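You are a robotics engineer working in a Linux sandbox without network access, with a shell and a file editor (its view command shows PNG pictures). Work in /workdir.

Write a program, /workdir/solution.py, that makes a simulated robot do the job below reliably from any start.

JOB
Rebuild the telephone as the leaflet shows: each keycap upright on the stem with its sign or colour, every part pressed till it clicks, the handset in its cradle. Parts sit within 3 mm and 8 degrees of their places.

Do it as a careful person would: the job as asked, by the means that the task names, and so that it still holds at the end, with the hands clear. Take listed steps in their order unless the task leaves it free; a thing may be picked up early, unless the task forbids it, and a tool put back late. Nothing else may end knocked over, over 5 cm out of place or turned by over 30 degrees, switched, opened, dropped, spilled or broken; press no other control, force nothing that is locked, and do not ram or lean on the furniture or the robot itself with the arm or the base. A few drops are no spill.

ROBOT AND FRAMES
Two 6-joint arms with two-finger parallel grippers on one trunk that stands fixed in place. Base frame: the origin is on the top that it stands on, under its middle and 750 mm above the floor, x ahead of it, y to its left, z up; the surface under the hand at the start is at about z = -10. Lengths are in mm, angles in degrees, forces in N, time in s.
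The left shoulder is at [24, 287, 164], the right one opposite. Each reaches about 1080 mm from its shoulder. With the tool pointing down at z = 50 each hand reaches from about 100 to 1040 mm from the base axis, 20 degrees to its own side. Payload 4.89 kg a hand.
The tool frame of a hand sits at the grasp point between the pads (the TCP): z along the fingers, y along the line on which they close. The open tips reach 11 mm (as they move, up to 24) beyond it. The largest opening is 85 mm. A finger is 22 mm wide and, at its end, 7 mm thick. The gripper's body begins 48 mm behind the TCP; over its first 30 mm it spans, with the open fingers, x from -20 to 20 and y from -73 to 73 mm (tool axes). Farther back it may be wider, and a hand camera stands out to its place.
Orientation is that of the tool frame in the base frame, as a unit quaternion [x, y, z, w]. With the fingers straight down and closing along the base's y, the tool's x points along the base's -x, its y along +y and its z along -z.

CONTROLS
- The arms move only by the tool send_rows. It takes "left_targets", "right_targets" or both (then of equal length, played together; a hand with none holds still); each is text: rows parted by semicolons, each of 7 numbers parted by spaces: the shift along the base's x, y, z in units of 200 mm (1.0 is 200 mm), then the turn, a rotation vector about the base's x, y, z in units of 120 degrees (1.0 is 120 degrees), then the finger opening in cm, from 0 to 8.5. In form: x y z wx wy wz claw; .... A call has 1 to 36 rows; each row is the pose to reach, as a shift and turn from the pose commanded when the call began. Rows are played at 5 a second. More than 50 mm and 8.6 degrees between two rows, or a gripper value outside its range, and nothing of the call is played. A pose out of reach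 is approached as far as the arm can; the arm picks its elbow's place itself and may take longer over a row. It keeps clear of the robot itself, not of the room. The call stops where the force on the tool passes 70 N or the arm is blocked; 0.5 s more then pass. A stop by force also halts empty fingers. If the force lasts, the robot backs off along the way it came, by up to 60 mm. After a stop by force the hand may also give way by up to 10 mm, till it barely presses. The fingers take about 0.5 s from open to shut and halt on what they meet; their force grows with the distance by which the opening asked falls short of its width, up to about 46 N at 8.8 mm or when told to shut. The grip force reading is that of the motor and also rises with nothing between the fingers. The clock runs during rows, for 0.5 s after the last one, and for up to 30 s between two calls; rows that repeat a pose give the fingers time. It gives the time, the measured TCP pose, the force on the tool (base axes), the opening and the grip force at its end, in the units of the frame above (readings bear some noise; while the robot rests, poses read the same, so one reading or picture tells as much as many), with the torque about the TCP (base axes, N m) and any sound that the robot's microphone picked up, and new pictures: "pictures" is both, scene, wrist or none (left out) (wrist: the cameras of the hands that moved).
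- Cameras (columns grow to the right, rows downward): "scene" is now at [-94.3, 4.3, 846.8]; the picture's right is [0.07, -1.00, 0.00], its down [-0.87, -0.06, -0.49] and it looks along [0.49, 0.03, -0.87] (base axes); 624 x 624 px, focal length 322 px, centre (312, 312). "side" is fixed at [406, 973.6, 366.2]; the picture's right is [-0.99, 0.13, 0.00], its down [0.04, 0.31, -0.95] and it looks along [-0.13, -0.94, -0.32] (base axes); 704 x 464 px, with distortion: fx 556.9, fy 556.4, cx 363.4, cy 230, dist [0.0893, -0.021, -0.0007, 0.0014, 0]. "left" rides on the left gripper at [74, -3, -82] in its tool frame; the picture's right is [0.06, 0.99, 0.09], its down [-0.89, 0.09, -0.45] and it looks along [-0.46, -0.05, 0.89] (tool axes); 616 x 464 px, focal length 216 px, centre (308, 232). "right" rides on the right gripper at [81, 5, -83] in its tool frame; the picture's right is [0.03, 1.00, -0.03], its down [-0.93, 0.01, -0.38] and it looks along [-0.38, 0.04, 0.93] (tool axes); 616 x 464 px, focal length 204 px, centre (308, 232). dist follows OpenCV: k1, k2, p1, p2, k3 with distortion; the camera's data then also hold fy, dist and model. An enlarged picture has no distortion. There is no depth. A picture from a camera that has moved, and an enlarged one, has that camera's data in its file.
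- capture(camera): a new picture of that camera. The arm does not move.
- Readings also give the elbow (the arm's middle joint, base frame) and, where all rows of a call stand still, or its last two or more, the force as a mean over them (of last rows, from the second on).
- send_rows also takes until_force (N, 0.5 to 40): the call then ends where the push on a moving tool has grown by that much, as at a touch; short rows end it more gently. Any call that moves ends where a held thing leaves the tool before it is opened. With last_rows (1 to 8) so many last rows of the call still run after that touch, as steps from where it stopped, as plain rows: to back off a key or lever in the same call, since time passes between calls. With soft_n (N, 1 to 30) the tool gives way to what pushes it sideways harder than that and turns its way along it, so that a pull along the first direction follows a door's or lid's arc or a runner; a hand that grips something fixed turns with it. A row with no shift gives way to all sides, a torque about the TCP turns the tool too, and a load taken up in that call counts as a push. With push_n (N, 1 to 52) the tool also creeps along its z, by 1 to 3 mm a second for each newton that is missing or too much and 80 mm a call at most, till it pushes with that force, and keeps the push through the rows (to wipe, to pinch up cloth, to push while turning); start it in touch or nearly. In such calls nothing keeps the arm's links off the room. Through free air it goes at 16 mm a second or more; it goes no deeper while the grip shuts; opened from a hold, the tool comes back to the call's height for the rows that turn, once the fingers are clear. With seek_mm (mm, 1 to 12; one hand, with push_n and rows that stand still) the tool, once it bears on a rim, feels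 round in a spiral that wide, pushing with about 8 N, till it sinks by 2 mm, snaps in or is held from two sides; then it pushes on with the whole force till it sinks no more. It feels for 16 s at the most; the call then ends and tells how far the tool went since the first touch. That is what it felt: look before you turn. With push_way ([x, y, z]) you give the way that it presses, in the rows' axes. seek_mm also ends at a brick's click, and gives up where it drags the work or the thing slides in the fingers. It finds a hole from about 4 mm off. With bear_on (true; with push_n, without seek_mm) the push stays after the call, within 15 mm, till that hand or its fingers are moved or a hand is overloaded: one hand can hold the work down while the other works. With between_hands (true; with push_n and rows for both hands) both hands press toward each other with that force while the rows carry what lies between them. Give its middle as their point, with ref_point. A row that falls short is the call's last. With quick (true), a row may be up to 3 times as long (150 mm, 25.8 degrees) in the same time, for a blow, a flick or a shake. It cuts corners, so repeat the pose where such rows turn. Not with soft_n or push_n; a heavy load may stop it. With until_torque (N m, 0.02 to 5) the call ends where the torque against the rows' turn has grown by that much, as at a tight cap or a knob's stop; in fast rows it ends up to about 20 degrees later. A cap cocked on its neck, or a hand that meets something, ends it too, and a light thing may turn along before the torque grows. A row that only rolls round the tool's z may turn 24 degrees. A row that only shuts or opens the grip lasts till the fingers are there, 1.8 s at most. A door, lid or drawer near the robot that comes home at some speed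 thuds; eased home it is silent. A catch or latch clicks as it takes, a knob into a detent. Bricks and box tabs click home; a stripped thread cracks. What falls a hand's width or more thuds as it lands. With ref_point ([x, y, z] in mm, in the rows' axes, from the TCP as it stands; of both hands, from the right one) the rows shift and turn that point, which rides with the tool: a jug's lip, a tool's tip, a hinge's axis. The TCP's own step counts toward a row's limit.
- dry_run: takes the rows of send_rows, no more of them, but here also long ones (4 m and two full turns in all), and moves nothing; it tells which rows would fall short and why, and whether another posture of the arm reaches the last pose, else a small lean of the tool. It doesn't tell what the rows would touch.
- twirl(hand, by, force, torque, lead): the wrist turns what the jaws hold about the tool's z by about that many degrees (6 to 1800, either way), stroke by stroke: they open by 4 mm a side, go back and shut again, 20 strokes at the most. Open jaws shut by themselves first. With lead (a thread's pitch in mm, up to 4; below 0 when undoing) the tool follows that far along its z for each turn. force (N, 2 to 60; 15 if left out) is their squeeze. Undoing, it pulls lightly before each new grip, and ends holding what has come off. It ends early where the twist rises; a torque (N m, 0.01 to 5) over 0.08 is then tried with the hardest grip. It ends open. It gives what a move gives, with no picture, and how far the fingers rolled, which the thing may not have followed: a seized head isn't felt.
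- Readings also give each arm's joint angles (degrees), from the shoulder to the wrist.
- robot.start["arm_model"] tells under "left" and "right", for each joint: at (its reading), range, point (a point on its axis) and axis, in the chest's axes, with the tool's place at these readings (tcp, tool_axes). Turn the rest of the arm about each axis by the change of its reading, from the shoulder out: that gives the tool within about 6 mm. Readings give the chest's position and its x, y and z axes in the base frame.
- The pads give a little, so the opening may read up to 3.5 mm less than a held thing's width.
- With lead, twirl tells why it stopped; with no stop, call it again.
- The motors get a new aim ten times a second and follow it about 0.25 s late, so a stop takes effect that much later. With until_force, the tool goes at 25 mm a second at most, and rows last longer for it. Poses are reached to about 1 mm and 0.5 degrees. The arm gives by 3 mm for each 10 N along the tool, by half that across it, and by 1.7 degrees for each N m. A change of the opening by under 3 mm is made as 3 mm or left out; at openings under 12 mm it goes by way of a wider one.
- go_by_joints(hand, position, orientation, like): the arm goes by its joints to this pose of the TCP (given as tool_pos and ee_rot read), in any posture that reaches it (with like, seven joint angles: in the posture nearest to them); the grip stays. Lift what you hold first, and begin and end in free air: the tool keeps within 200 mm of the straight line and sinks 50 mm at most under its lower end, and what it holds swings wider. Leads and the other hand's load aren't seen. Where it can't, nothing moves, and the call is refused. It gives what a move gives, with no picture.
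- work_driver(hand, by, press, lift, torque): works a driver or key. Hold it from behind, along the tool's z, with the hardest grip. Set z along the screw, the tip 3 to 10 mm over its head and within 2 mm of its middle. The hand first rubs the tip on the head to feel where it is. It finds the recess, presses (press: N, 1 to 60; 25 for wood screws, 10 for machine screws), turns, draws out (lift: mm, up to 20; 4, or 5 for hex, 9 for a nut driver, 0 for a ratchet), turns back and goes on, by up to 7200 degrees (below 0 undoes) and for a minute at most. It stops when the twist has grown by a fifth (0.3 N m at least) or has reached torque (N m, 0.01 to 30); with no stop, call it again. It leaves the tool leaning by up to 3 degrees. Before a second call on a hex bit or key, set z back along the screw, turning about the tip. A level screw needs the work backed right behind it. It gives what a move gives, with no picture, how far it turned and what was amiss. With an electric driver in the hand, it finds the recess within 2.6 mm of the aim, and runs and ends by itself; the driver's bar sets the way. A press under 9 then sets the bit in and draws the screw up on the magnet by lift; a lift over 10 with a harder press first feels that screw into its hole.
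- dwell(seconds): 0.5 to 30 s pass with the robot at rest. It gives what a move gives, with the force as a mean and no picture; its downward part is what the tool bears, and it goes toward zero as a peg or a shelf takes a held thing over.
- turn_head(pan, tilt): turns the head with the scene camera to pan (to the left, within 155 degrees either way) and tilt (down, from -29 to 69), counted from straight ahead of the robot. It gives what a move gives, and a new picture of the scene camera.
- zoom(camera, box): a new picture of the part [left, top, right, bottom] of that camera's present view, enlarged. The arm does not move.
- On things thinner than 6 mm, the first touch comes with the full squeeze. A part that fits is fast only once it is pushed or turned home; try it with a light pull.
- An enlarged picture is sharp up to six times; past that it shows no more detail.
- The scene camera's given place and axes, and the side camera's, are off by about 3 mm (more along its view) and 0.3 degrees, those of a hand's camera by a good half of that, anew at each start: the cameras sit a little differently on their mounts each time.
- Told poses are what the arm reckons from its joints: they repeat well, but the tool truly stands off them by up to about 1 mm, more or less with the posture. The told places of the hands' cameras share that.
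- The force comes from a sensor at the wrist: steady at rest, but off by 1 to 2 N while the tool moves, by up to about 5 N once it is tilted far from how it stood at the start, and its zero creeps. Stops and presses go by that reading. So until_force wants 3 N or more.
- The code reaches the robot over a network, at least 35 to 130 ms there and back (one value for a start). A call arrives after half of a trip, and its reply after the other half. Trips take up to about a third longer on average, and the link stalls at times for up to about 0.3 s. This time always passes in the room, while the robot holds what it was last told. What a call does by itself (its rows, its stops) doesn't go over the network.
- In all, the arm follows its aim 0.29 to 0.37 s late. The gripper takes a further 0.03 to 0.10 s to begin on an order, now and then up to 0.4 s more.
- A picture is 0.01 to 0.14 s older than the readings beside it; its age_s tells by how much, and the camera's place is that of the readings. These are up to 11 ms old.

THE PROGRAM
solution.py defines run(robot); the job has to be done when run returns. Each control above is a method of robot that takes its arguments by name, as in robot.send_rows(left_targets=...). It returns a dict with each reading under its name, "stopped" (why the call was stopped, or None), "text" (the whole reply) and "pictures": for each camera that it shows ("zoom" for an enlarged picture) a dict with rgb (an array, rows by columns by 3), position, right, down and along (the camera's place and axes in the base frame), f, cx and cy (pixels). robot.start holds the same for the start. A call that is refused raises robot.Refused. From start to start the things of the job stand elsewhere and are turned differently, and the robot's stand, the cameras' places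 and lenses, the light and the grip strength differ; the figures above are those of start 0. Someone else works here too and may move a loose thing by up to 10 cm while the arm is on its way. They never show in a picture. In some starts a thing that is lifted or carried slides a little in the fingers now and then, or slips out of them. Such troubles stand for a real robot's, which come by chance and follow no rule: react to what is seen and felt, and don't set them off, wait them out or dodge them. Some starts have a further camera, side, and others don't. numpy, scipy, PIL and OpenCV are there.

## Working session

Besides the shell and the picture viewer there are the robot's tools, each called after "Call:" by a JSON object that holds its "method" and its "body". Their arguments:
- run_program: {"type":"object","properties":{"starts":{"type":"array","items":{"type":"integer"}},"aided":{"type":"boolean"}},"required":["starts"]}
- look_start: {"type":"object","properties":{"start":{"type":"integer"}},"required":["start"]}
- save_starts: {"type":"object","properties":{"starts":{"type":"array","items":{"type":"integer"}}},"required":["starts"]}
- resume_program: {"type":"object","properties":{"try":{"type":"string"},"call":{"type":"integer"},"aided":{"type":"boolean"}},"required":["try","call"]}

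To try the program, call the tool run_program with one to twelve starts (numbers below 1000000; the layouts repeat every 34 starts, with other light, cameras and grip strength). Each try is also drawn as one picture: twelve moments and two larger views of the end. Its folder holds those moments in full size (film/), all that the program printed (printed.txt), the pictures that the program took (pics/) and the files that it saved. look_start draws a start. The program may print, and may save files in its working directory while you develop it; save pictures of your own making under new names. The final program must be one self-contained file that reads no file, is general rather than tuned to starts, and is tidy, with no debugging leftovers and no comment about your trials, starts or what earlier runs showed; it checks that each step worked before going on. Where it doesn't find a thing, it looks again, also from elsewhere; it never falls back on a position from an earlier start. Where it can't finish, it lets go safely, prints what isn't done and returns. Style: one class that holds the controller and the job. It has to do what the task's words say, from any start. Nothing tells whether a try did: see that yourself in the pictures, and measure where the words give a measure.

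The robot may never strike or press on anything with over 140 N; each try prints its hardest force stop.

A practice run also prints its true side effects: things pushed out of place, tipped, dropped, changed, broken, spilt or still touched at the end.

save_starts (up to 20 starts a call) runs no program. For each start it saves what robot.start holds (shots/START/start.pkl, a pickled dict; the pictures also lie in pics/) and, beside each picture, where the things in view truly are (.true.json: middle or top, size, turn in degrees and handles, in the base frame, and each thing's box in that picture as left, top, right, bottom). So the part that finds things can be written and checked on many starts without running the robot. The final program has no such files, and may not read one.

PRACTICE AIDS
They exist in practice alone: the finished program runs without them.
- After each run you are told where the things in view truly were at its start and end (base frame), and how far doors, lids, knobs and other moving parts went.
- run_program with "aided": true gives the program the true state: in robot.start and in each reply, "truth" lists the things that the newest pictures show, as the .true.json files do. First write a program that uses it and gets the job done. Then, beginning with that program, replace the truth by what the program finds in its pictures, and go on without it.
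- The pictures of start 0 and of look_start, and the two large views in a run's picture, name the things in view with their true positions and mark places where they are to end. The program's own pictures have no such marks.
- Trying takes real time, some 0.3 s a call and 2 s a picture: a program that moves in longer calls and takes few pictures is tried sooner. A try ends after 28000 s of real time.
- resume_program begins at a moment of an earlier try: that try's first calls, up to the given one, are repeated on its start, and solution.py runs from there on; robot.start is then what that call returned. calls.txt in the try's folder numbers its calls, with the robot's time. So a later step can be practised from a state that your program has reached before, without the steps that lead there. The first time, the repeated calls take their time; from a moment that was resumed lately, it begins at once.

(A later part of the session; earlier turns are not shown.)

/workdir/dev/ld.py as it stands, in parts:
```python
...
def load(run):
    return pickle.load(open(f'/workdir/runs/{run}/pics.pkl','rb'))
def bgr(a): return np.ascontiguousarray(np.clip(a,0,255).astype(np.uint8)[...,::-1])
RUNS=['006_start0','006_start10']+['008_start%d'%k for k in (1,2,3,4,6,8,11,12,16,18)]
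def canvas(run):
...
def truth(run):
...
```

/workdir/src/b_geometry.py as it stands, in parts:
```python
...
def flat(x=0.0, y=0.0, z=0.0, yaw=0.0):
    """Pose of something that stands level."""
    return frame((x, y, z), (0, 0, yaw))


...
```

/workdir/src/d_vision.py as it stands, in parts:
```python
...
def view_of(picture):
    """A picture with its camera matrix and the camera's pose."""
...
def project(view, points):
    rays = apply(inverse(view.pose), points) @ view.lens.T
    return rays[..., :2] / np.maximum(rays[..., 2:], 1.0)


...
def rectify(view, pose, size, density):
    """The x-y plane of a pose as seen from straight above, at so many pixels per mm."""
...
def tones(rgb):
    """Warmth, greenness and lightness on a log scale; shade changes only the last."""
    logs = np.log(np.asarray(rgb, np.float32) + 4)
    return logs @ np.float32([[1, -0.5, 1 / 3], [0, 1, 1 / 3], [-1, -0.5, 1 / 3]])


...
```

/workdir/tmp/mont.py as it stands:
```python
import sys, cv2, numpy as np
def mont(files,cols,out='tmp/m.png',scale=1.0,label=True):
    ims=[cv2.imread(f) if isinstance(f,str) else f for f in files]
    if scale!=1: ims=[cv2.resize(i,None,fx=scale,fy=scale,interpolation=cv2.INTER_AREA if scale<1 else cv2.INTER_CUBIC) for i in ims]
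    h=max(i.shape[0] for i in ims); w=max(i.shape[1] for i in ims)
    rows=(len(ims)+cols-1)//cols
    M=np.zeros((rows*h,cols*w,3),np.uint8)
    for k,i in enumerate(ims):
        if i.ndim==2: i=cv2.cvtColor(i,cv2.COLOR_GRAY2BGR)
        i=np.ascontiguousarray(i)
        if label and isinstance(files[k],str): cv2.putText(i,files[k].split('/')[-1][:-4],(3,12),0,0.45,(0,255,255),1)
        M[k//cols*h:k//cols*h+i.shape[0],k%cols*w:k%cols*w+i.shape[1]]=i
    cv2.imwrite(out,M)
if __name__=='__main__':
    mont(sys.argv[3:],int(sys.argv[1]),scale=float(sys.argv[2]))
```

View /workdir/tmp/m.png

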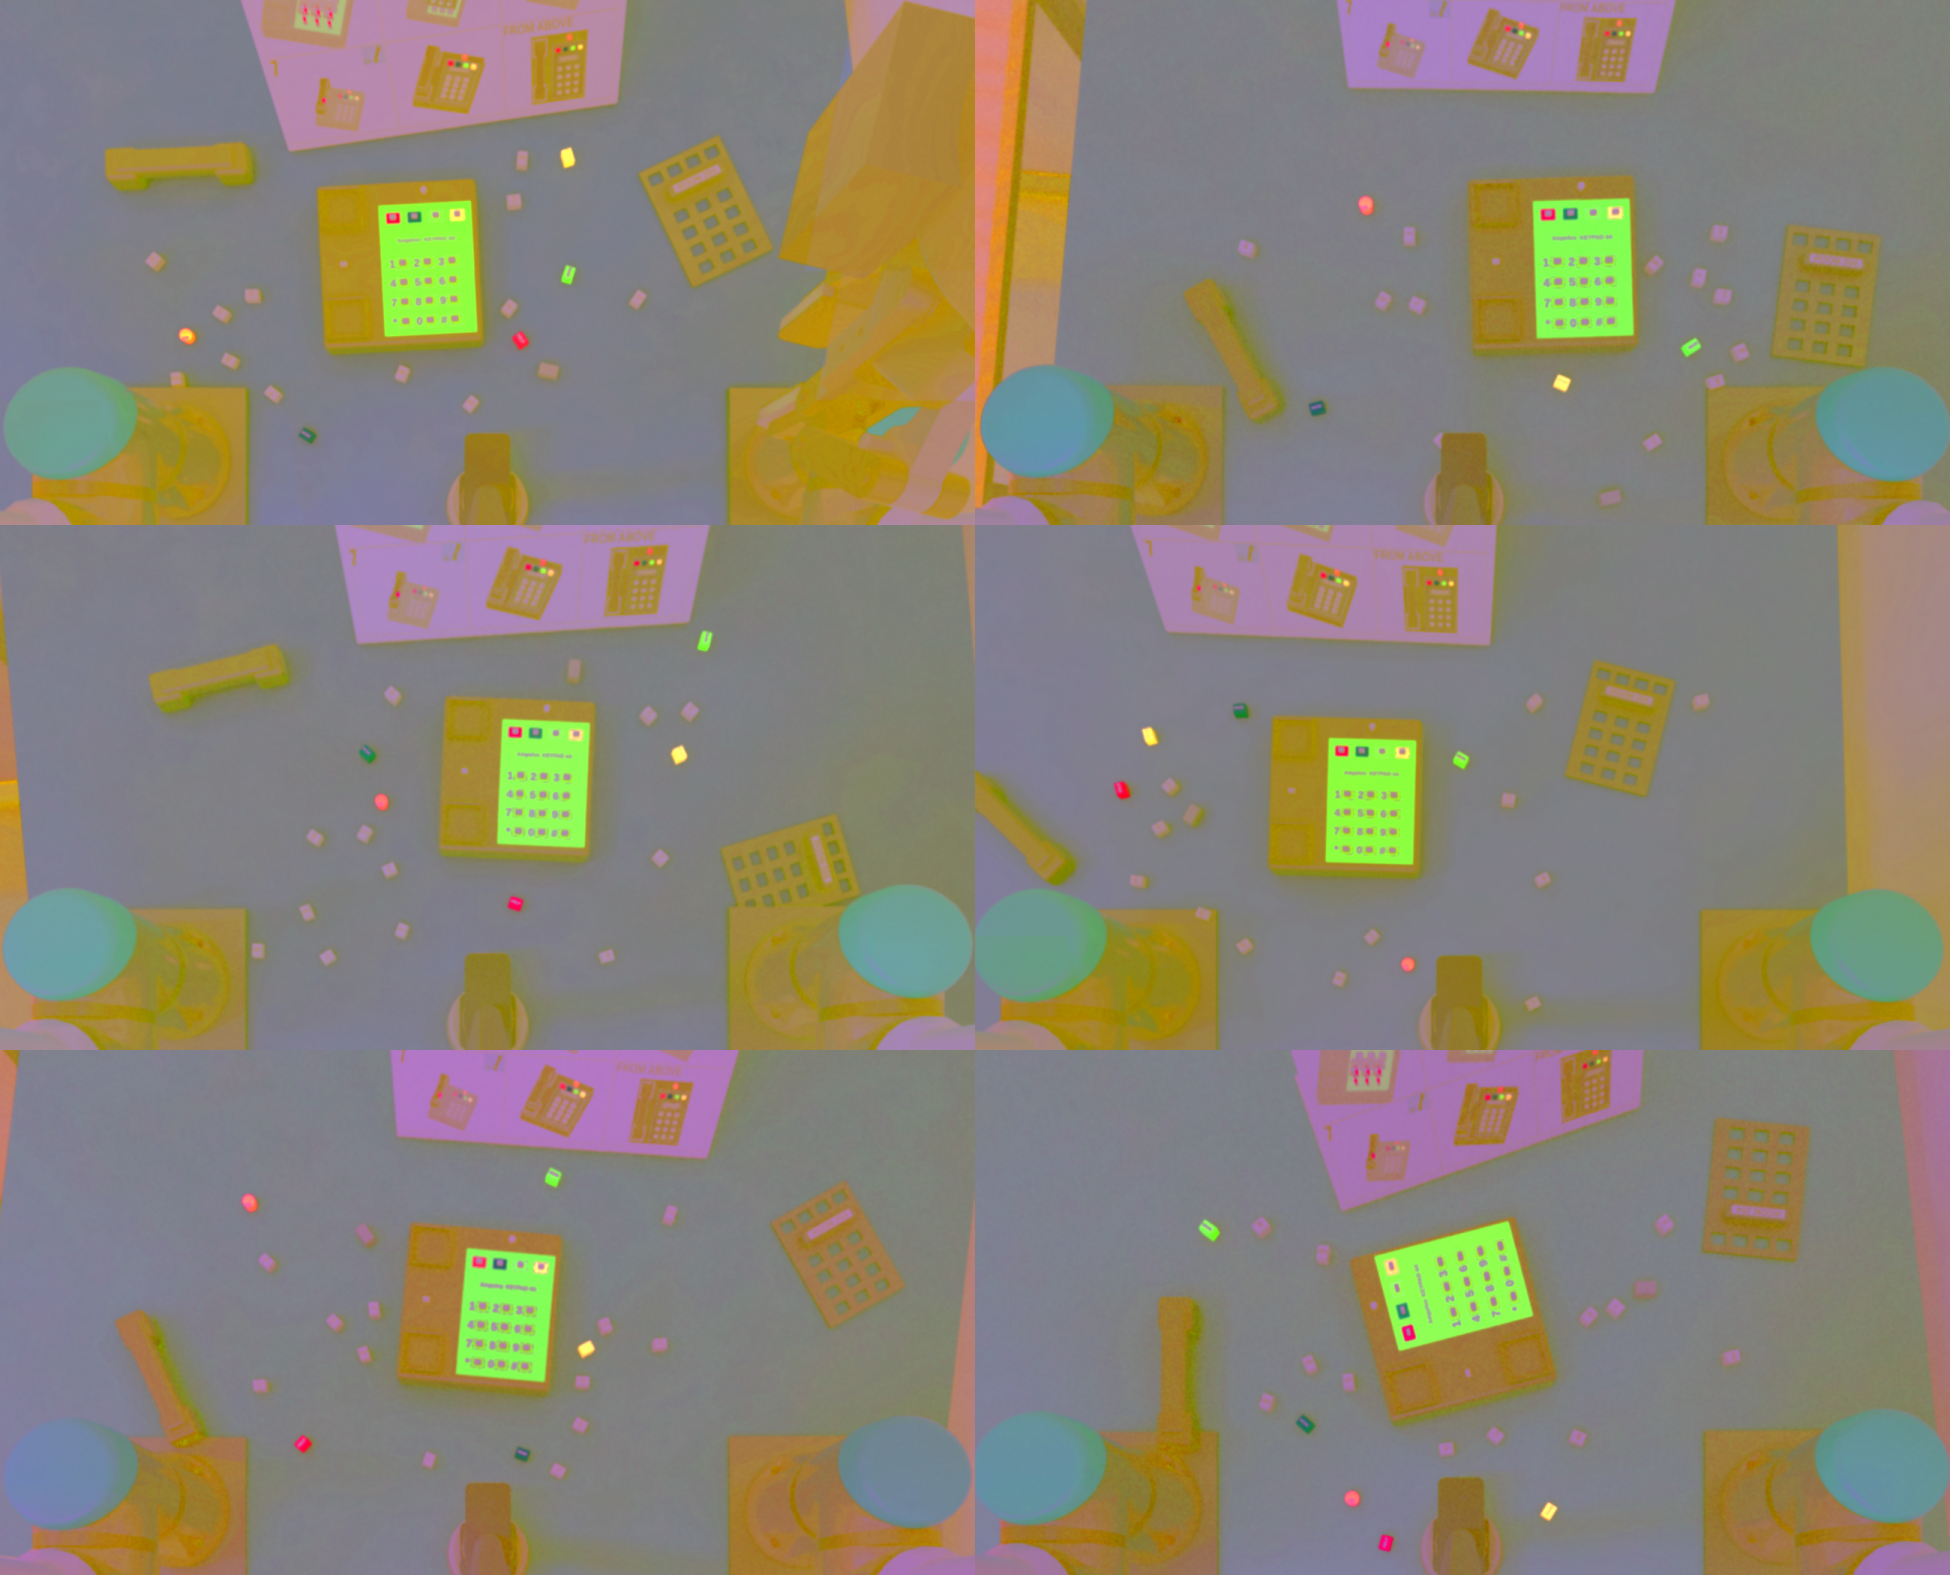

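```bash
cd /workdir && cat > tmp/a.py <<'EOF'
exec(open('/workdir/dev/ld.py').read())
for s in range(20):
    T=truth('start%d'%s)
    tz=T['telephone']['foot_top_z'][0]
    print(s,'table',tz,'scale %.3f'%(T['telephone']['size'][1]/215),[(n,t['centre'][:2],t['foot_top_z'][0],t['tilt']) for n,t in T.items() if t['centre'][0]<(260 if n=='washed' else 175) and abs(t['centre'][1])>300])
out=[]
for run,P in [('008_start1',(200,-400,0)),('008_start2',(160,360,0)),('008_start4',(170,380,0)),('008_start6',(141,-330,0))]:
    v=view_of(canvas(run)); u=project(v,P).astype(int)
    out.append(bgr(v.rgb[u[1]-200:u[1]+200,u[0]-240:u[0]+240]*1.5))
mont(out,4)
EOF
python tmp/a.py
```

```text
0 table -10.0 scale 1.000 [('two', [171.0, 416.0], -10.0, 0)]
1 table -7.0 scale 0.940 [('five', [104.0, 306.0], -7.0, 0)]
2 table -4.0 scale 0.935 [('six', [152.0, 339.0], -4.0, 0)]
3 table -4.0 scale 0.953 [('washed', [233.0, 432.0], -4.0, 0)]
4 table -5.0 scale 1.037 [('washed', [231.0, 369.0], -5.0, 0)]
5 table -5.0 scale 0.949 []
6 table -3.0 scale 0.930 [('washed', [257.0, 311.0], -3.0, 0), ('nine', [141.0, -330.0], -3.0, 0)]
7 table -6.0 scale 1.074 [('washed', [241.0, 355.0], -6.0, 0)]
8 table -7.0 scale 1.065 []
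9 table -2.0 scale 1.000 []
10 table -4.0 scale 1.028 [('washed', [200.0, 304.0], -4.0, 0), ('five', [165.0, -332.0], -4.0, 0), ('help', [168.0, -584.0], -4.0, 0)]
11 table -8.0 scale 0.981 [('help', [121.0, -310.0], -8.0, 0)]
12 table 0.0 scale 1.014 []
13 table -9.0 scale 1.060 []
14 table -6.0 scale 1.019 []
15 table -1.0 scale 0.995 []
16 table -4.0 scale 0.963 []
17 table -6.0 scale 0.949 []
18 table -1.0 scale 1.019 []
19 table -1.0 scale 0.926 [('eight', [99.0, -312.0], -1.0, 0)]
```

View /workdir/tmp/m.png

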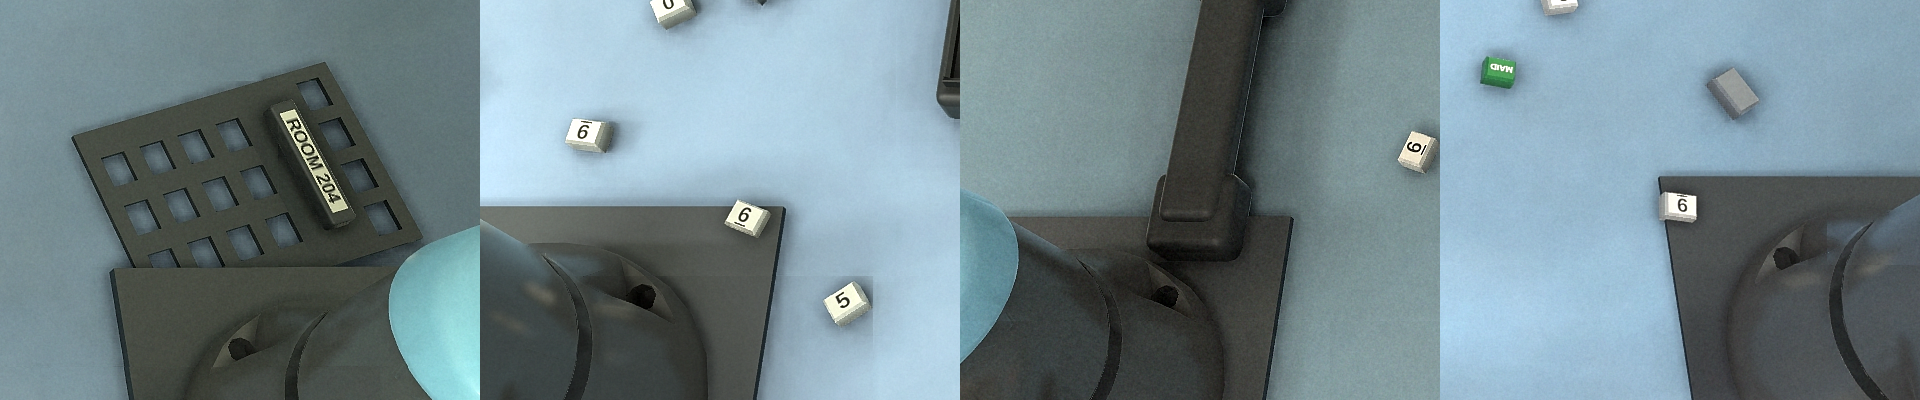

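```bash
cd /workdir && cat > tmp/a.py <<'EOF'
exec(open('/workdir/dev/ld.py').read())
rows=[]
for run in RUNS:
    v=view_of(pickle.load(open(f'tmp/pan_{run}.pkl','rb'))); T=truth(run)
    im=rectify(v,flat(320,0,5,-90),(1600,900),1.0)
    t=tones(cv2.GaussianBlur(im,(0,0),1))
    ref=np.median(t[250:650,350:1250].reshape(-1,3),axis=0)
    sm=t[::8,::8]; r=ref
    for it in range(3):
        m=((abs(sm-r)<(0.12,0.06,0.35)).all(-1)).astype(np.float32)
        r=(cv2.GaussianBlur(sm*m[...,None],(0,0),6)+1e-4*ref)/(cv2.GaussianBlur(m,(0,0),6)[...,None]+1e-4)
    d=t-cv2.resize(r,t.shape[1::-1])
    m=(np.hypot(d[...,0],d[...,1])>0.16).astype(np.uint8)
    m=cv2.morphologyEx(m,cv2.MORPH_OPEN,np.ones((5,5)))
    n,lab,st,c=cv2.connectedComponentsWithStats(m)
    er=cv2.erode(m,np.ones((5,5)))>0
    L=[]
    for k in range(1,n):
        if 150<st[k,4]<900 or 5000<st[k,4]<22000:
            px=d[(lab==k)&er]; L.append(np.r_[np.median(px,0)[:2],np.percentile(px[:,2],[10,75]),st[k,4]])
    L=np.array(L)
    w=L[(L[:,0]>0)&(L[:,0]<0.9)&(abs(L[:,1])<.2)&(L[:,3]>0.15)&(L[:,4]<450)]
    print(run,'white n=%d'%len(w),w.min(0).round(2),w.max(0).round(2))
    print('   ',' | '.join(' '.join('%.2f'%x for x in l[:4])+' %d'%l[4] for l in sorted(L,key=lambda l:l[0]) if not any((l==w).all(1))))
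EOF
python tmp/a.py 2>&1 | sed 's/  */ /g'
```

```text
006_start0 white n=11 [ 4.20e-01 4.00e-02 -3.80e-01 2.20e-01 3.24e+02] [ 4.40e-01 5.00e-02 -2.00e-02 3.30e-01 4.14e+02]
 -0.61 -0.02 -0.85 -0.63 161 | -0.18 0.06 0.42 0.45 861 | -0.16 0.12 0.02 0.17 739 | -0.14 0.11 -0.21 0.00 8743 | 0.19 0.50 -0.82 -0.18 330 | 0.32 0.04 -0.92 -0.64 15363 | 0.35 0.03 -0.22 -0.05 480 | 0.36 0.05 -1.09 -0.83 8286 | 1.37 -0.29 -0.72 -0.21 405 | 1.64 0.49 -0.61 -0.25 496 | 1.91 0.20 -0.99 -0.44 446
006_start10 white n=10 [ 3.0e-01 0.0e+00 -6.0e-02 4.7e-01 3.3e+02] [3.10e-01 1.00e-02 2.50e-01 5.80e-01 4.46e+02]
 -0.69 -0.07 -0.49 -0.27 324 | -0.26 0.06 0.48 0.66 20453 | -0.26 0.05 0.20 0.32 206 | -0.22 0.06 0.05 0.34 18368 | 0.03 0.47 -0.54 0.10 378 | 0.19 0.01 -0.62 -0.36 13398 | 0.19 0.00 -0.77 -0.50 15600 | 0.21 -0.00 0.12 0.14 365 | 0.21 -0.01 -1.02 -0.95 280 | 0.23 0.00 -0.80 -0.60 6752 | 0.24 -0.00 -0.19 0.14 856 | 0.25 0.00 -0.54 -0.20 899 | 0.30 0.04 -0.05 0.03 11091 | 1.42 0.42 -0.11 0.09 449 | 1.50 -0.00 -0.43 -0.03 502
008_start1 white n=12 [3.4e-01 3.0e-02 5.0e-02 4.1e-01 2.8e+02] [3.50e-01 4.00e-02 2.20e-01 5.10e-01 3.73e+02]
 -0.78 0.04 -0.85 -0.40 269 | -0.18 0.11 0.24 0.33 207 | -0.17 0.12 -0.24 -0.15 174 | -0.17 0.10 0.45 0.59 19141 | -0.15 0.11 -0.05 0.20 18440 | 0.13 0.56 -0.75 -0.08 382 | 0.24 0.03 -1.06 -0.50 20461 | 0.26 0.03 -0.14 0.13 423 | 0.28 0.04 -0.79 -0.64 6271 | 0.31 0.06 -0.16 -0.08 7828 | 1.13 -0.40 -0.51 -0.03 360 | 1.29 -0.06 -0.38 -0.04 391 | 1.54 0.45 -0.33 -0.02 463
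008_start2 white n=11 [ 3.20e-01 2.00e-02 -4.10e-01 1.60e-01 2.49e+02] [3.30e-01 2.00e-02 2.00e-02 3.00e-01 3.75e+02]
 -0.80 0.01 -1.01 -0.65 270 | -0.22 0.09 0.12 0.18 151 | -0.18 0.10 -0.31 -0.04 19613 | 0.13 0.49 -0.85 -0.17 327 | 0.23 0.02 -1.04 -0.70 12499 | 0.24 0.01 -1.28 -0.69 19500 | 0.25 0.03 -1.05 -0.88 5711 | 0.25 0.02 -0.13 -0.10 335 | 0.32 0.06 -0.26 -0.09 13598 | 1.08 -0.38 -1.10 -0.39 432 | 1.39 -0.01 -0.36 -0.12 321 | 1.43 0.41 -0.72 -0.23 445
008_start3 white n=13 [ 2.80e-01 -4.00e-02 -9.00e-02 1.70e-01 2.96e+02] [ 3.90e-01 -2.00e-02 3.30e-01 5.80e-01 4.27e+02]
 0.08 0.52 -0.71 0.02 386 | 0.27 -0.02 -0.65 -0.37 13788 | 0.37 0.01 -0.22 -0.01 9176 | 1.16 -0.37 -0.76 0.03 396 | 1.31 -0.06 -0.62 -0.03 470 | 1.62 0.44 -0.25 0.08 437
008_start4 white n=11 [ 3.00e-01 -3.00e-02 -6.00e-02 4.40e-01 3.29e+02] [ 3.10e-01 -3.00e-02 2.40e-01 5.50e-01 4.44e+02]
 -0.80 -0.02 -0.72 -0.37 347 | -0.23 0.07 -0.25 -0.19 201 | -0.23 0.06 0.42 0.63 20287 | -0.19 0.06 -0.07 0.11 19589 | 0.08 0.53 -1.02 -0.14 456 | 0.17 -0.01 0.03 0.10 337 | 0.18 -0.02 -0.06 -0.01 199 | 0.20 -0.03 -0.65 -0.48 14693 | 0.23 -0.04 0.03 0.10 443 | 0.31 -0.03 0.08 0.42 460 | 0.32 0.00 -0.34 -0.25 7271 | 1.01 -0.45 -0.51 -0.02 382 | 1.43 -0.06 -0.24 -0.05 417 | 1.57 0.41 -0.23 -0.04 405
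008_start6 white n=11 [ 3.40e-01 -3.00e-02 -2.70e-01 2.70e-01 2.67e+02] [ 3.50e-01 -2.00e-02 9.00e-02 4.10e-01 3.65e+02]
 -0.21 0.05 0.18 0.35 19194 | 0.16 -0.08 -1.12 -1.06 207 | 0.17 -0.08 -1.24 -1.12 238 | 0.18 0.46 -0.82 -0.13 311 | 0.24 -0.02 -0.96 -0.70 12458 | 0.26 -0.02 -0.30 -0.09 406 | 0.29 -0.01 -1.06 -0.90 5862 | 0.31 0.01 -0.33 -0.24 10841 | 0.42 -0.09 -0.97 -0.91 321 | 1.06 -0.48 -0.88 -0.19 383 | 1.59 0.40 -0.28 -0.16 334 | 1.86 0.16 -0.63 -0.41 373
008_start8 white n=7 [ 3.80e-01 8.00e-02 -1.00e-02 4.20e-01 3.48e+02] [3.90e-01 8.00e-02 1.40e-01 5.10e-01 4.49e+02]
 -0.76 -0.02 -0.57 -0.33 349 | -0.20 0.13 0.14 0.26 367 | -0.18 0.12 0.30 0.52 19945 | -0.16 0.14 -0.32 -0.17 312 | -0.16 0.13 -0.22 0.09 19170 | 0.06 0.55 -0.77 -0.08 419 | 0.19 0.05 -0.94 -0.83 259 | 0.20 0.02 -1.52 -1.32 319 | 0.20 0.00 -1.05 -0.77 165 | 0.21 0.02 -0.96 -0.85 265 | 0.29 0.07 -0.68 -0.51 17878 | 0.30 0.06 -0.38 -0.15 458 | 0.33 0.07 -0.89 -0.75 8051 | 0.38 0.09 -0.32 -0.16 15064 | 0.38 0.07 -0.03 0.47 459 | 0.38 0.08 0.03 0.42 478 | 0.39 0.08 0.01 0.42 500 | 0.39 0.08 -0.24 0.45 475 | 0.39 0.08 0.01 0.43 478 | 1.42 -0.26 -0.69 -0.28 528 | 1.48 0.05 -0.60 -0.09 576 | 1.83 0.66 -0.35 -0.14 508
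008_start11 white n=10 [ 3.60e-01 -4.00e-02 -1.90e-01 3.10e-01 3.12e+02] [ 3.70e-01 -4.00e-02 1.10e-01 4.40e-01 4.37e+02]
 -0.65 -0.07 -0.56 -0.39 228 | 0.21 0.37 -0.72 -0.04 291 | 0.29 -0.04 -0.83 -0.54 14852 | 0.31 -0.05 -0.13 0.02 430 | 0.32 -0.03 -1.02 -0.87 7144 | 0.37 -0.05 -0.02 0.36 461 | 1.40 0.32 -0.57 -0.06 435 | 1.67 0.05 -0.32 -0.19 414
008_start12 white n=11 [ 2.10e-01 -1.00e-02 1.00e-02 1.70e-01 3.09e+02] [ 3.00e-01 -1.00e-02 3.50e-01 6.20e-01 4.19e+02]
 -0.79 -0.00 -0.38 -0.23 309 | -0.22 0.07 0.40 0.69 19604 | -0.21 0.06 0.08 0.16 179 | -0.20 0.06 0.13 0.39 17684 | 0.12 0.43 -0.47 0.16 328 | 0.17 -0.01 -0.44 -0.42 166 | 0.18 -0.00 -0.51 -0.46 249 | 0.18 -0.00 -0.50 -0.40 6336 | 0.19 -0.01 -0.98 -0.52 8029 | 0.19 -0.02 -0.22 -0.10 223 | 0.21 -0.00 -0.73 -0.63 6251 | 0.22 -0.01 -0.13 0.11 804 | 0.23 -0.01 -0.36 -0.12 790 | 0.28 0.01 -0.11 0.04 11315 | 0.29 -0.01 0.15 0.55 505 | 0.29 -0.01 0.23 0.57 450 | 0.30 0.01 -0.16 -0.10 17613 | 0.31 0.02 0.07 0.15 12146 | 1.03 -0.43 -0.42 0.11 393 | 1.43 -0.01 -0.36 -0.02 526 | 1.51 0.40 -0.22 0.09 494
008_start16 white n=12 [ 3.70e-01 -4.00e-02 -2.70e-01 3.70e-01 3.27e+02] [ 3.80e-01 -3.00e-02 2.20e-01 5.30e-01 4.46e+02]
 -0.84 -0.04 -0.89 -0.33 323 | -0.22 0.04 -0.42 -0.25 732 | -0.21 0.02 0.11 0.15 174 | -0.20 0.03 0.18 0.39 18708 | -0.19 0.03 -0.24 0.03 17072 | 0.11 0.50 -0.73 -0.09 351 | 0.16 -0.10 -1.05 -0.96 170 | 0.17 -0.08 -1.00 -0.71 488 | 0.25 -0.04 -0.84 -0.57 13541 | 0.26 -0.04 -1.20 -0.64 21463 | 0.29 -0.05 -0.12 0.02 425 | 0.31 -0.03 -0.99 -0.81 6351 | 1.23 -0.45 -0.69 -0.12 362 | 1.77 0.03 -0.40 -0.20 399 | 1.82 0.50 -0.19 -0.09 381
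008_start18 white n=5 [4.90e-01 2.00e-02 6.00e-02 4.60e-01 3.74e+02] [5.00e-01 2.00e-02 1.40e-01 5.00e-01 4.48e+02]
 -0.15 0.09 0.30 0.42 314 | -0.14 0.11 -0.10 0.03 883 | 0.20 0.54 -0.85 0.01 419 | 0.36 0.01 -0.70 -0.44 17279 | 0.39 0.01 -0.22 0.01 530 | 0.40 0.01 -0.94 -0.76 7504 | 0.49 0.02 -0.03 0.43 451 | 0.49 0.02 -0.11 0.46 487 | 0.49 0.02 0.09 0.49 452 | 0.50 0.02 0.05 0.48 466 | 0.50 0.02 0.08 0.47 498 | 0.50 0.02 0.12 0.51 472 | 0.50 0.02 0.11 0.49 479 | 1.40 -0.40 -0.66 -0.24 525 | 1.74 0.04 -0.61 -0.13 503 | 1.75 0.49 -0.21 -0.00 449
```

```bash
cd /workdir && grep -h "^move" runs/004_start0/printed.txt | cut -c1-210 | sed 's/  */ /g; s/real=[0-9.]* //' | head -70; cat runs/008_start3/calls.txt | head -5
```

```text
move left t=1.9 pos [316.2 79.9 199.5] err [ 0.2 -0.1 -0.5] [ 0.11 -0.11 0. ] F [0.0, 0.6, -0.2] w 32.4 0.1 None {}
move left t=4.0 pos [266.9 -29.2 106.4] err [-0.1 -0.2 -0.6] [-0.1 -0.05 -0.13] F [-0.1, 0.6, 0.2] w 32.1 0.0 None {}
move left t=5.1 pos [267.2 -29.1 61.6] err [ 0.2 -0.1 -0.4] [-0.05 0.1 -0.13] F [-0.5, 0.1, 0.5] w 32.1 0.0 None {}
move left t=6.0 pos [267.1 -29.1 106.9] err [ 0.1 -0.1 -0.1] [-0.1 -0.05 -0.13] F [-0.4, 0.5, -0.6] w 32.4 0.0 None {}
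move left t=9.3 pos [224. -43.8 106.6] err [ 0. 0.2 -0.4] [-0.21 -0.15 0.05] F [0.0, 0.2, 0.2] w 32.4 0.1 None {}
move left t=10.4 pos [224. -43.9 62. ] err [0. 0.1 0. ] [-0.05 -0.1 -0.05] F [-0.3, 0.1, 0.3] w 32.1 0.0 None {}
move left t=11.4 pos [223.8 -43.7 106.9] err [-0.2 0.3 -0.1] [-0.21 -0.15 -0.05] F [-0.6, 0.1, -0.8] w 32.4 0.1 None {}
move left t=13.8 pos [410.7 -34.4 106.3] err [-0.3 0.6 -0.7] [ 0. 0. -0.] F [-1.1, 0.2, -0.4] w 32.1 0.0 None {}
move left t=14.8 pos [411.2 -34.8 61.8] err [ 0.2 0.2 -0.2] [-0.01 0.11 -0.12] F [-0.5, 0.6, 0.7] w 32.1 0.0 None {}
move left t=15.8 pos [411.1 -35.2 106.4] err [ 0.1 -0.2 -0.6] [-0.11 -0.01 -0.12] F [-0.1, 0.3, -0.3] w 32.4 0.0 None {}
move left t=18.2 pos [178.4 114.3 106.1] err [-0.6 0.3 -0.9] [0. 0. 0.16] F [-0.1, 0.3, -0.3] w 32.4 0.1 None {}
move left t=19.4 pos [178.6 114.6 61.9] err [-0.4 0.6 -0.1] [-0.03 -0.16 0.16] F [0.0, 0.0, 0.2] w 32.1 0.1 None {}
move left t=20.3 pos [178.7 114.2 106.9] err [-0.3 0.2 -0.1] [-0.19 -0.13 0.16] F [-0.3, 0.2, -0.5] w 32.4 0.0 None {}
move left t=22.8 pos [178.6 113.9 82. ] err [-0.4 -0.1 0. ] [-0.01 0.11 0.11] F [0.0, 0.3, 0.3] w 32.1 0.1 None {}
move left t=25.4 pos [178.5 114. 81.8] err [-0.5 0. -0.2] [-0.1 0.05 0.13] F [-0.3, 0.3, 0.8] w 32.4 0.1 None {}
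move left t=27.9 pos [178.5 113.9 81.6] err [-0.5 -0.1 -0.4] [0.03 0.16 0.16] F [-0.1, 0.1, 0.5] w 32.4 0.2 None {}
move left t=30.5 pos [178.4 113.9 82. ] err [-0.6 -0.1 0. ] [0.23 0.01 0.22] F [-0.4, 0.4, 0.5] w 32.4 0.0 None {}
move left t=34.4 pos [178.5 114. 81.7] err [-0.5 0. -0.3] [-0.1 0.05 0.02] F [-0.4, 0.2, 0.3] w 32.4 0.0 None {}
move left t=38.4 pos [178.5 114.1 82. ] err [-0.5 0.1 0. ] [ 0.06 -0.1 0.16] F [-0.4, 0.4, 0.2] w 32.4 0.0 None {}
move left t=39.5 pos [179.4 114.5 19.9] err [ 0.4 0.5 -0.1] [ 0.1 0.06 -0. ] F [-0.4, 0.0, 0.5] w 32.1 0.1 None {}
move left t=41.8 pos [179. 114. 13.6] err [0. 0. 8.6] [ 0.06 -0.1 -0. ] F [-0.2, 0.4, 0.4] w 32.1 0.1 stopped in row 9 (left hand): the force on the tool changed by as much as was asked; the com
move left t=42.9 pos [178.9 113.7 18. ] err [-0.1 -0.3 -0.1] [ 0.06 -0.1 -0. ] F [-0.3, 0.0, 0.1] w 32.4 0.0 None {}
move left t=44.4 pos [178.8 113.7 18. ] err [-0.2 -0.3 -0.1] [ 0.06 -0.1 -0. ] F [-0.1, 0.4, -0.1] w 18.0 45.9 None {}
move left t=45.8 pos [179.1 113.8 110.5] err [ 0.1 -0.2 0.5] [ 0.06 -0.1 -0. ] F [-0.6, 0.4, -0.3] w 18.0 45.9 None {}
move left t=48.1 pos [290.9 76.8 110.2] err [ 0.09 -0.05 0.2 ] [0.23 0.12 0.02] F [-0.8, 0.5, -0.3] w 18.0 45.5 None {}
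move left t=49.2 pos [290.5 76.7 71.2] err [-0.31 -0.15 0.1 ] [0.23 0.01 0.02] F [-0.6, 0.1, 0.4] w 18.0 46.2 None {}
move left t=50.4 pos [290.8 76.8 59.2] err [-0.01 -0.05 0.1 ] [0.23 0.12 0.02] F [-0.2, 0.2, 0.5] w 18.0 46.0 None {}
move left t=51.5 pos [290.9 76.7 58.3] err [ 0.09 -0.15 0.2 ] [0.23 0.12 0.02] F [-0.3, 0.2, 0.5] w 18.0 45.8 None {}
move left t=52.6 pos [290.6 76.7 57.3] err [-0.21 -0.15 0.2 ] [0.23 0.12 0.02] F [-0.1, 0.4, 0.2] w 18.0 45.6 None {}
move left t=53.7 pos [290.7 76.6 55.9] err [-0.11 -0.25 -0.2 ] [0.23 0.12 0.02] F [0.0, 0.2, 0.4] w 18.0 45.7 None {}
move left t=54.8 pos [290.5 76.9 55.1] err [-0.31 0.05 0. ] [0.23 0.12 0.02] F [-0.3, 0.5, 0.4] w 18.0 45.7 None {}
move left t=55.9 pos [290.8 76.7 53.9] err [-0.01 -0.15 -0.2 ] [0.23 0.12 0.02] F [-0.6, 0.3, 0.1] w 18.0 45.9 None {}
move left t=57.0 pos [290.9 76.6 53. ] err [ 0.09 -0.25 -0.1 ] [0.23 0.12 0.02] F [-0.3, -0.1, 0.2] w 18.0 46.1 None {}
move left t=58.0 pos [290.7 76.6 51.6] err [-0.11 -0.25 -0.5 ] [0.23 0.12 0.02] F [-0.1, 0.2, 0.1] w 18.0 46.2 None {}
move left t=59.1 pos [290.7 76.6 51.1] err [-0.11 -0.25 0. ] [0.11 0. 0.02] F [0.1, -0.1, 1.7] w 18.0 45.7 None {}
move left t=60.2 pos [290.8 76.6 51.1] err [-0.01 -0.25 1. ] [0.11 0. 0.02] F [-0.1, 0.0, 3.3] w 18.0 45.7 None {}
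move left t=61.3 pos [290.9 76.5 51.1] err [ 0.09 -0.35 2. ] [0.23 0.01 0.02] F [-0.5, 0.9, 5.9] w 18.0 45.9 None {}
move left t=62.4 pos [290.9 76.5 51.1] err [ 0.09 -0.35 3. ] [0.23 0.01 0.02] F [-1.4, 1.4, 8.9] w 18.0 45.9 None {}
move left t=63.5 pos [290.9 76.5 51.1] err [ 0.09 -0.35 4. ] [0.23 0.01 0.02] F [-2.3, 2.1, 11.8] w 18.0 46.0 None {}
move left t=64.6 pos [290.9 76.5 51.1] err [ 0.09 -0.35 5. ] [0.23 0.01 0.02] F [-2.8, 2.5, 14.4] w 18.0 45.2 None {}
move left t=65.7 pos [290.9 76.5 51. ] err [ 0.09 -0.35 5.9 ] [0.23 0.01 0.02] F [-3.6, 3.0, 17.3] w 18.0 45.8 None {}
move left t=66.8 pos [290.9 76.5 51. ] err [ 0.09 -0.35 6.9 ] [0.23 0.01 0.02] F [-4.2, 3.4, 20.1] w 18.0 45.1 None {}
move left t=67.9 pos [290.9 76.5 50.9] err [ 0.09 -0.35 7.8 ] [0.23 0.01 0.02] F [-4.4, 4.1, 22.7] w 18.0 45.9 None {}
move left t=69.0 pos [290.9 76.6 51.2] err [ 0.09 -0.25 0.1 ] [0.23 0.12 0.02] F [-0.4, 0.3, 1.3] w 18.0 45.8 None {}
move left t=70.3 pos [290.9 76.5 51.2] err [ 0.09 -0.35 0.1 ] [0.23 0.12 0.02] F [-0.1, -0.1, 0.4] w 24.0 0.1 None {}
move left t=71.4 pos [290.6 76.7 91. ] err [-0.21 -0.15 -0.1 ] [0.11 0. 0.02] F [-0.2, -0.1, -0.5] w 24.0 0.0 None {}
move left t=73.4 pos [267.2 -28.8 106.5] err [ 0.2 0.2 -0.5] [-0.15 0.31 -0.02] F [-0.3, 0.7, -0.3] w 32.1 0.1 None {}
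move left t=74.5 pos [266.5 -28.5 18.2] err [-0.5 0.5 0.1] [ 0.1 0.05 -0.02] F [0.0, 0.2, 0.4] w 32.1 0.1 None {}
move left t=75.8 pos [266.4 -28.5 18.2] err [-0.6 0.5 0.1] [ 0.1 0.05 -0.02] F [-0.2, 0.0, 0.7] w 18.0 45.7 None {}
move left t=77.1 pos [267.1 -28.7 149.5] err [ 0.1 0.3 -0.5] [ 0.1 0.05 -0.02] F [-0.2, 0.3, -0.7] w 18.0 45.7 None {}
move left t=81.4 pos [2.999e+02 2.000e-01 3.002e+02] err [-0.1 0.2 0.2] [-0. -0.16 -0.16] F [-0.3, 0.1, -0.6] w 18.0 45.8 None {}
move left t=84.4 pos [299.6 -60.1 330.3] err [-0.4 -0.1 0.3] [ 0.04 0. -0.11] F [-2.3, 2.0, 3.4] w 18.0 45.8 None {}
move right t=87.3 pos [ 299.7 -330.5 270. ] err [-0.3 -0.5 0. ] [ 0. 0.16 -0.16] F [0.7, -0.3, -0.3] w 85.2 0.1 None {}
move right t=89.8 pos [ 300.1 -200.3 269.9] err [ 0.1 -0.3 -0.1] [-0.33 -0.05 0.07] F [2.7, 1.4, -1.8] w 85.2 0.0 None {}
1 1.8 s send_rows
2 3.9 s send_rows
3 7.0 s send_rows
4 8.7 s send_rows
5 10.8 s send_rows
```

```bash
cd /workdir && cat > tmp/a.py <<'EOF'
exec(open('/workdir/dev/ld.py').read())
out=[]
for run in ['008_start3','008_start8']:
    P=load(run)
    out+=[bgr(p['rgb']) for p in P if p['tag']=='wide']
mont(out,3)
EOF
python tmp/a.py
```

```text
(no output)
```

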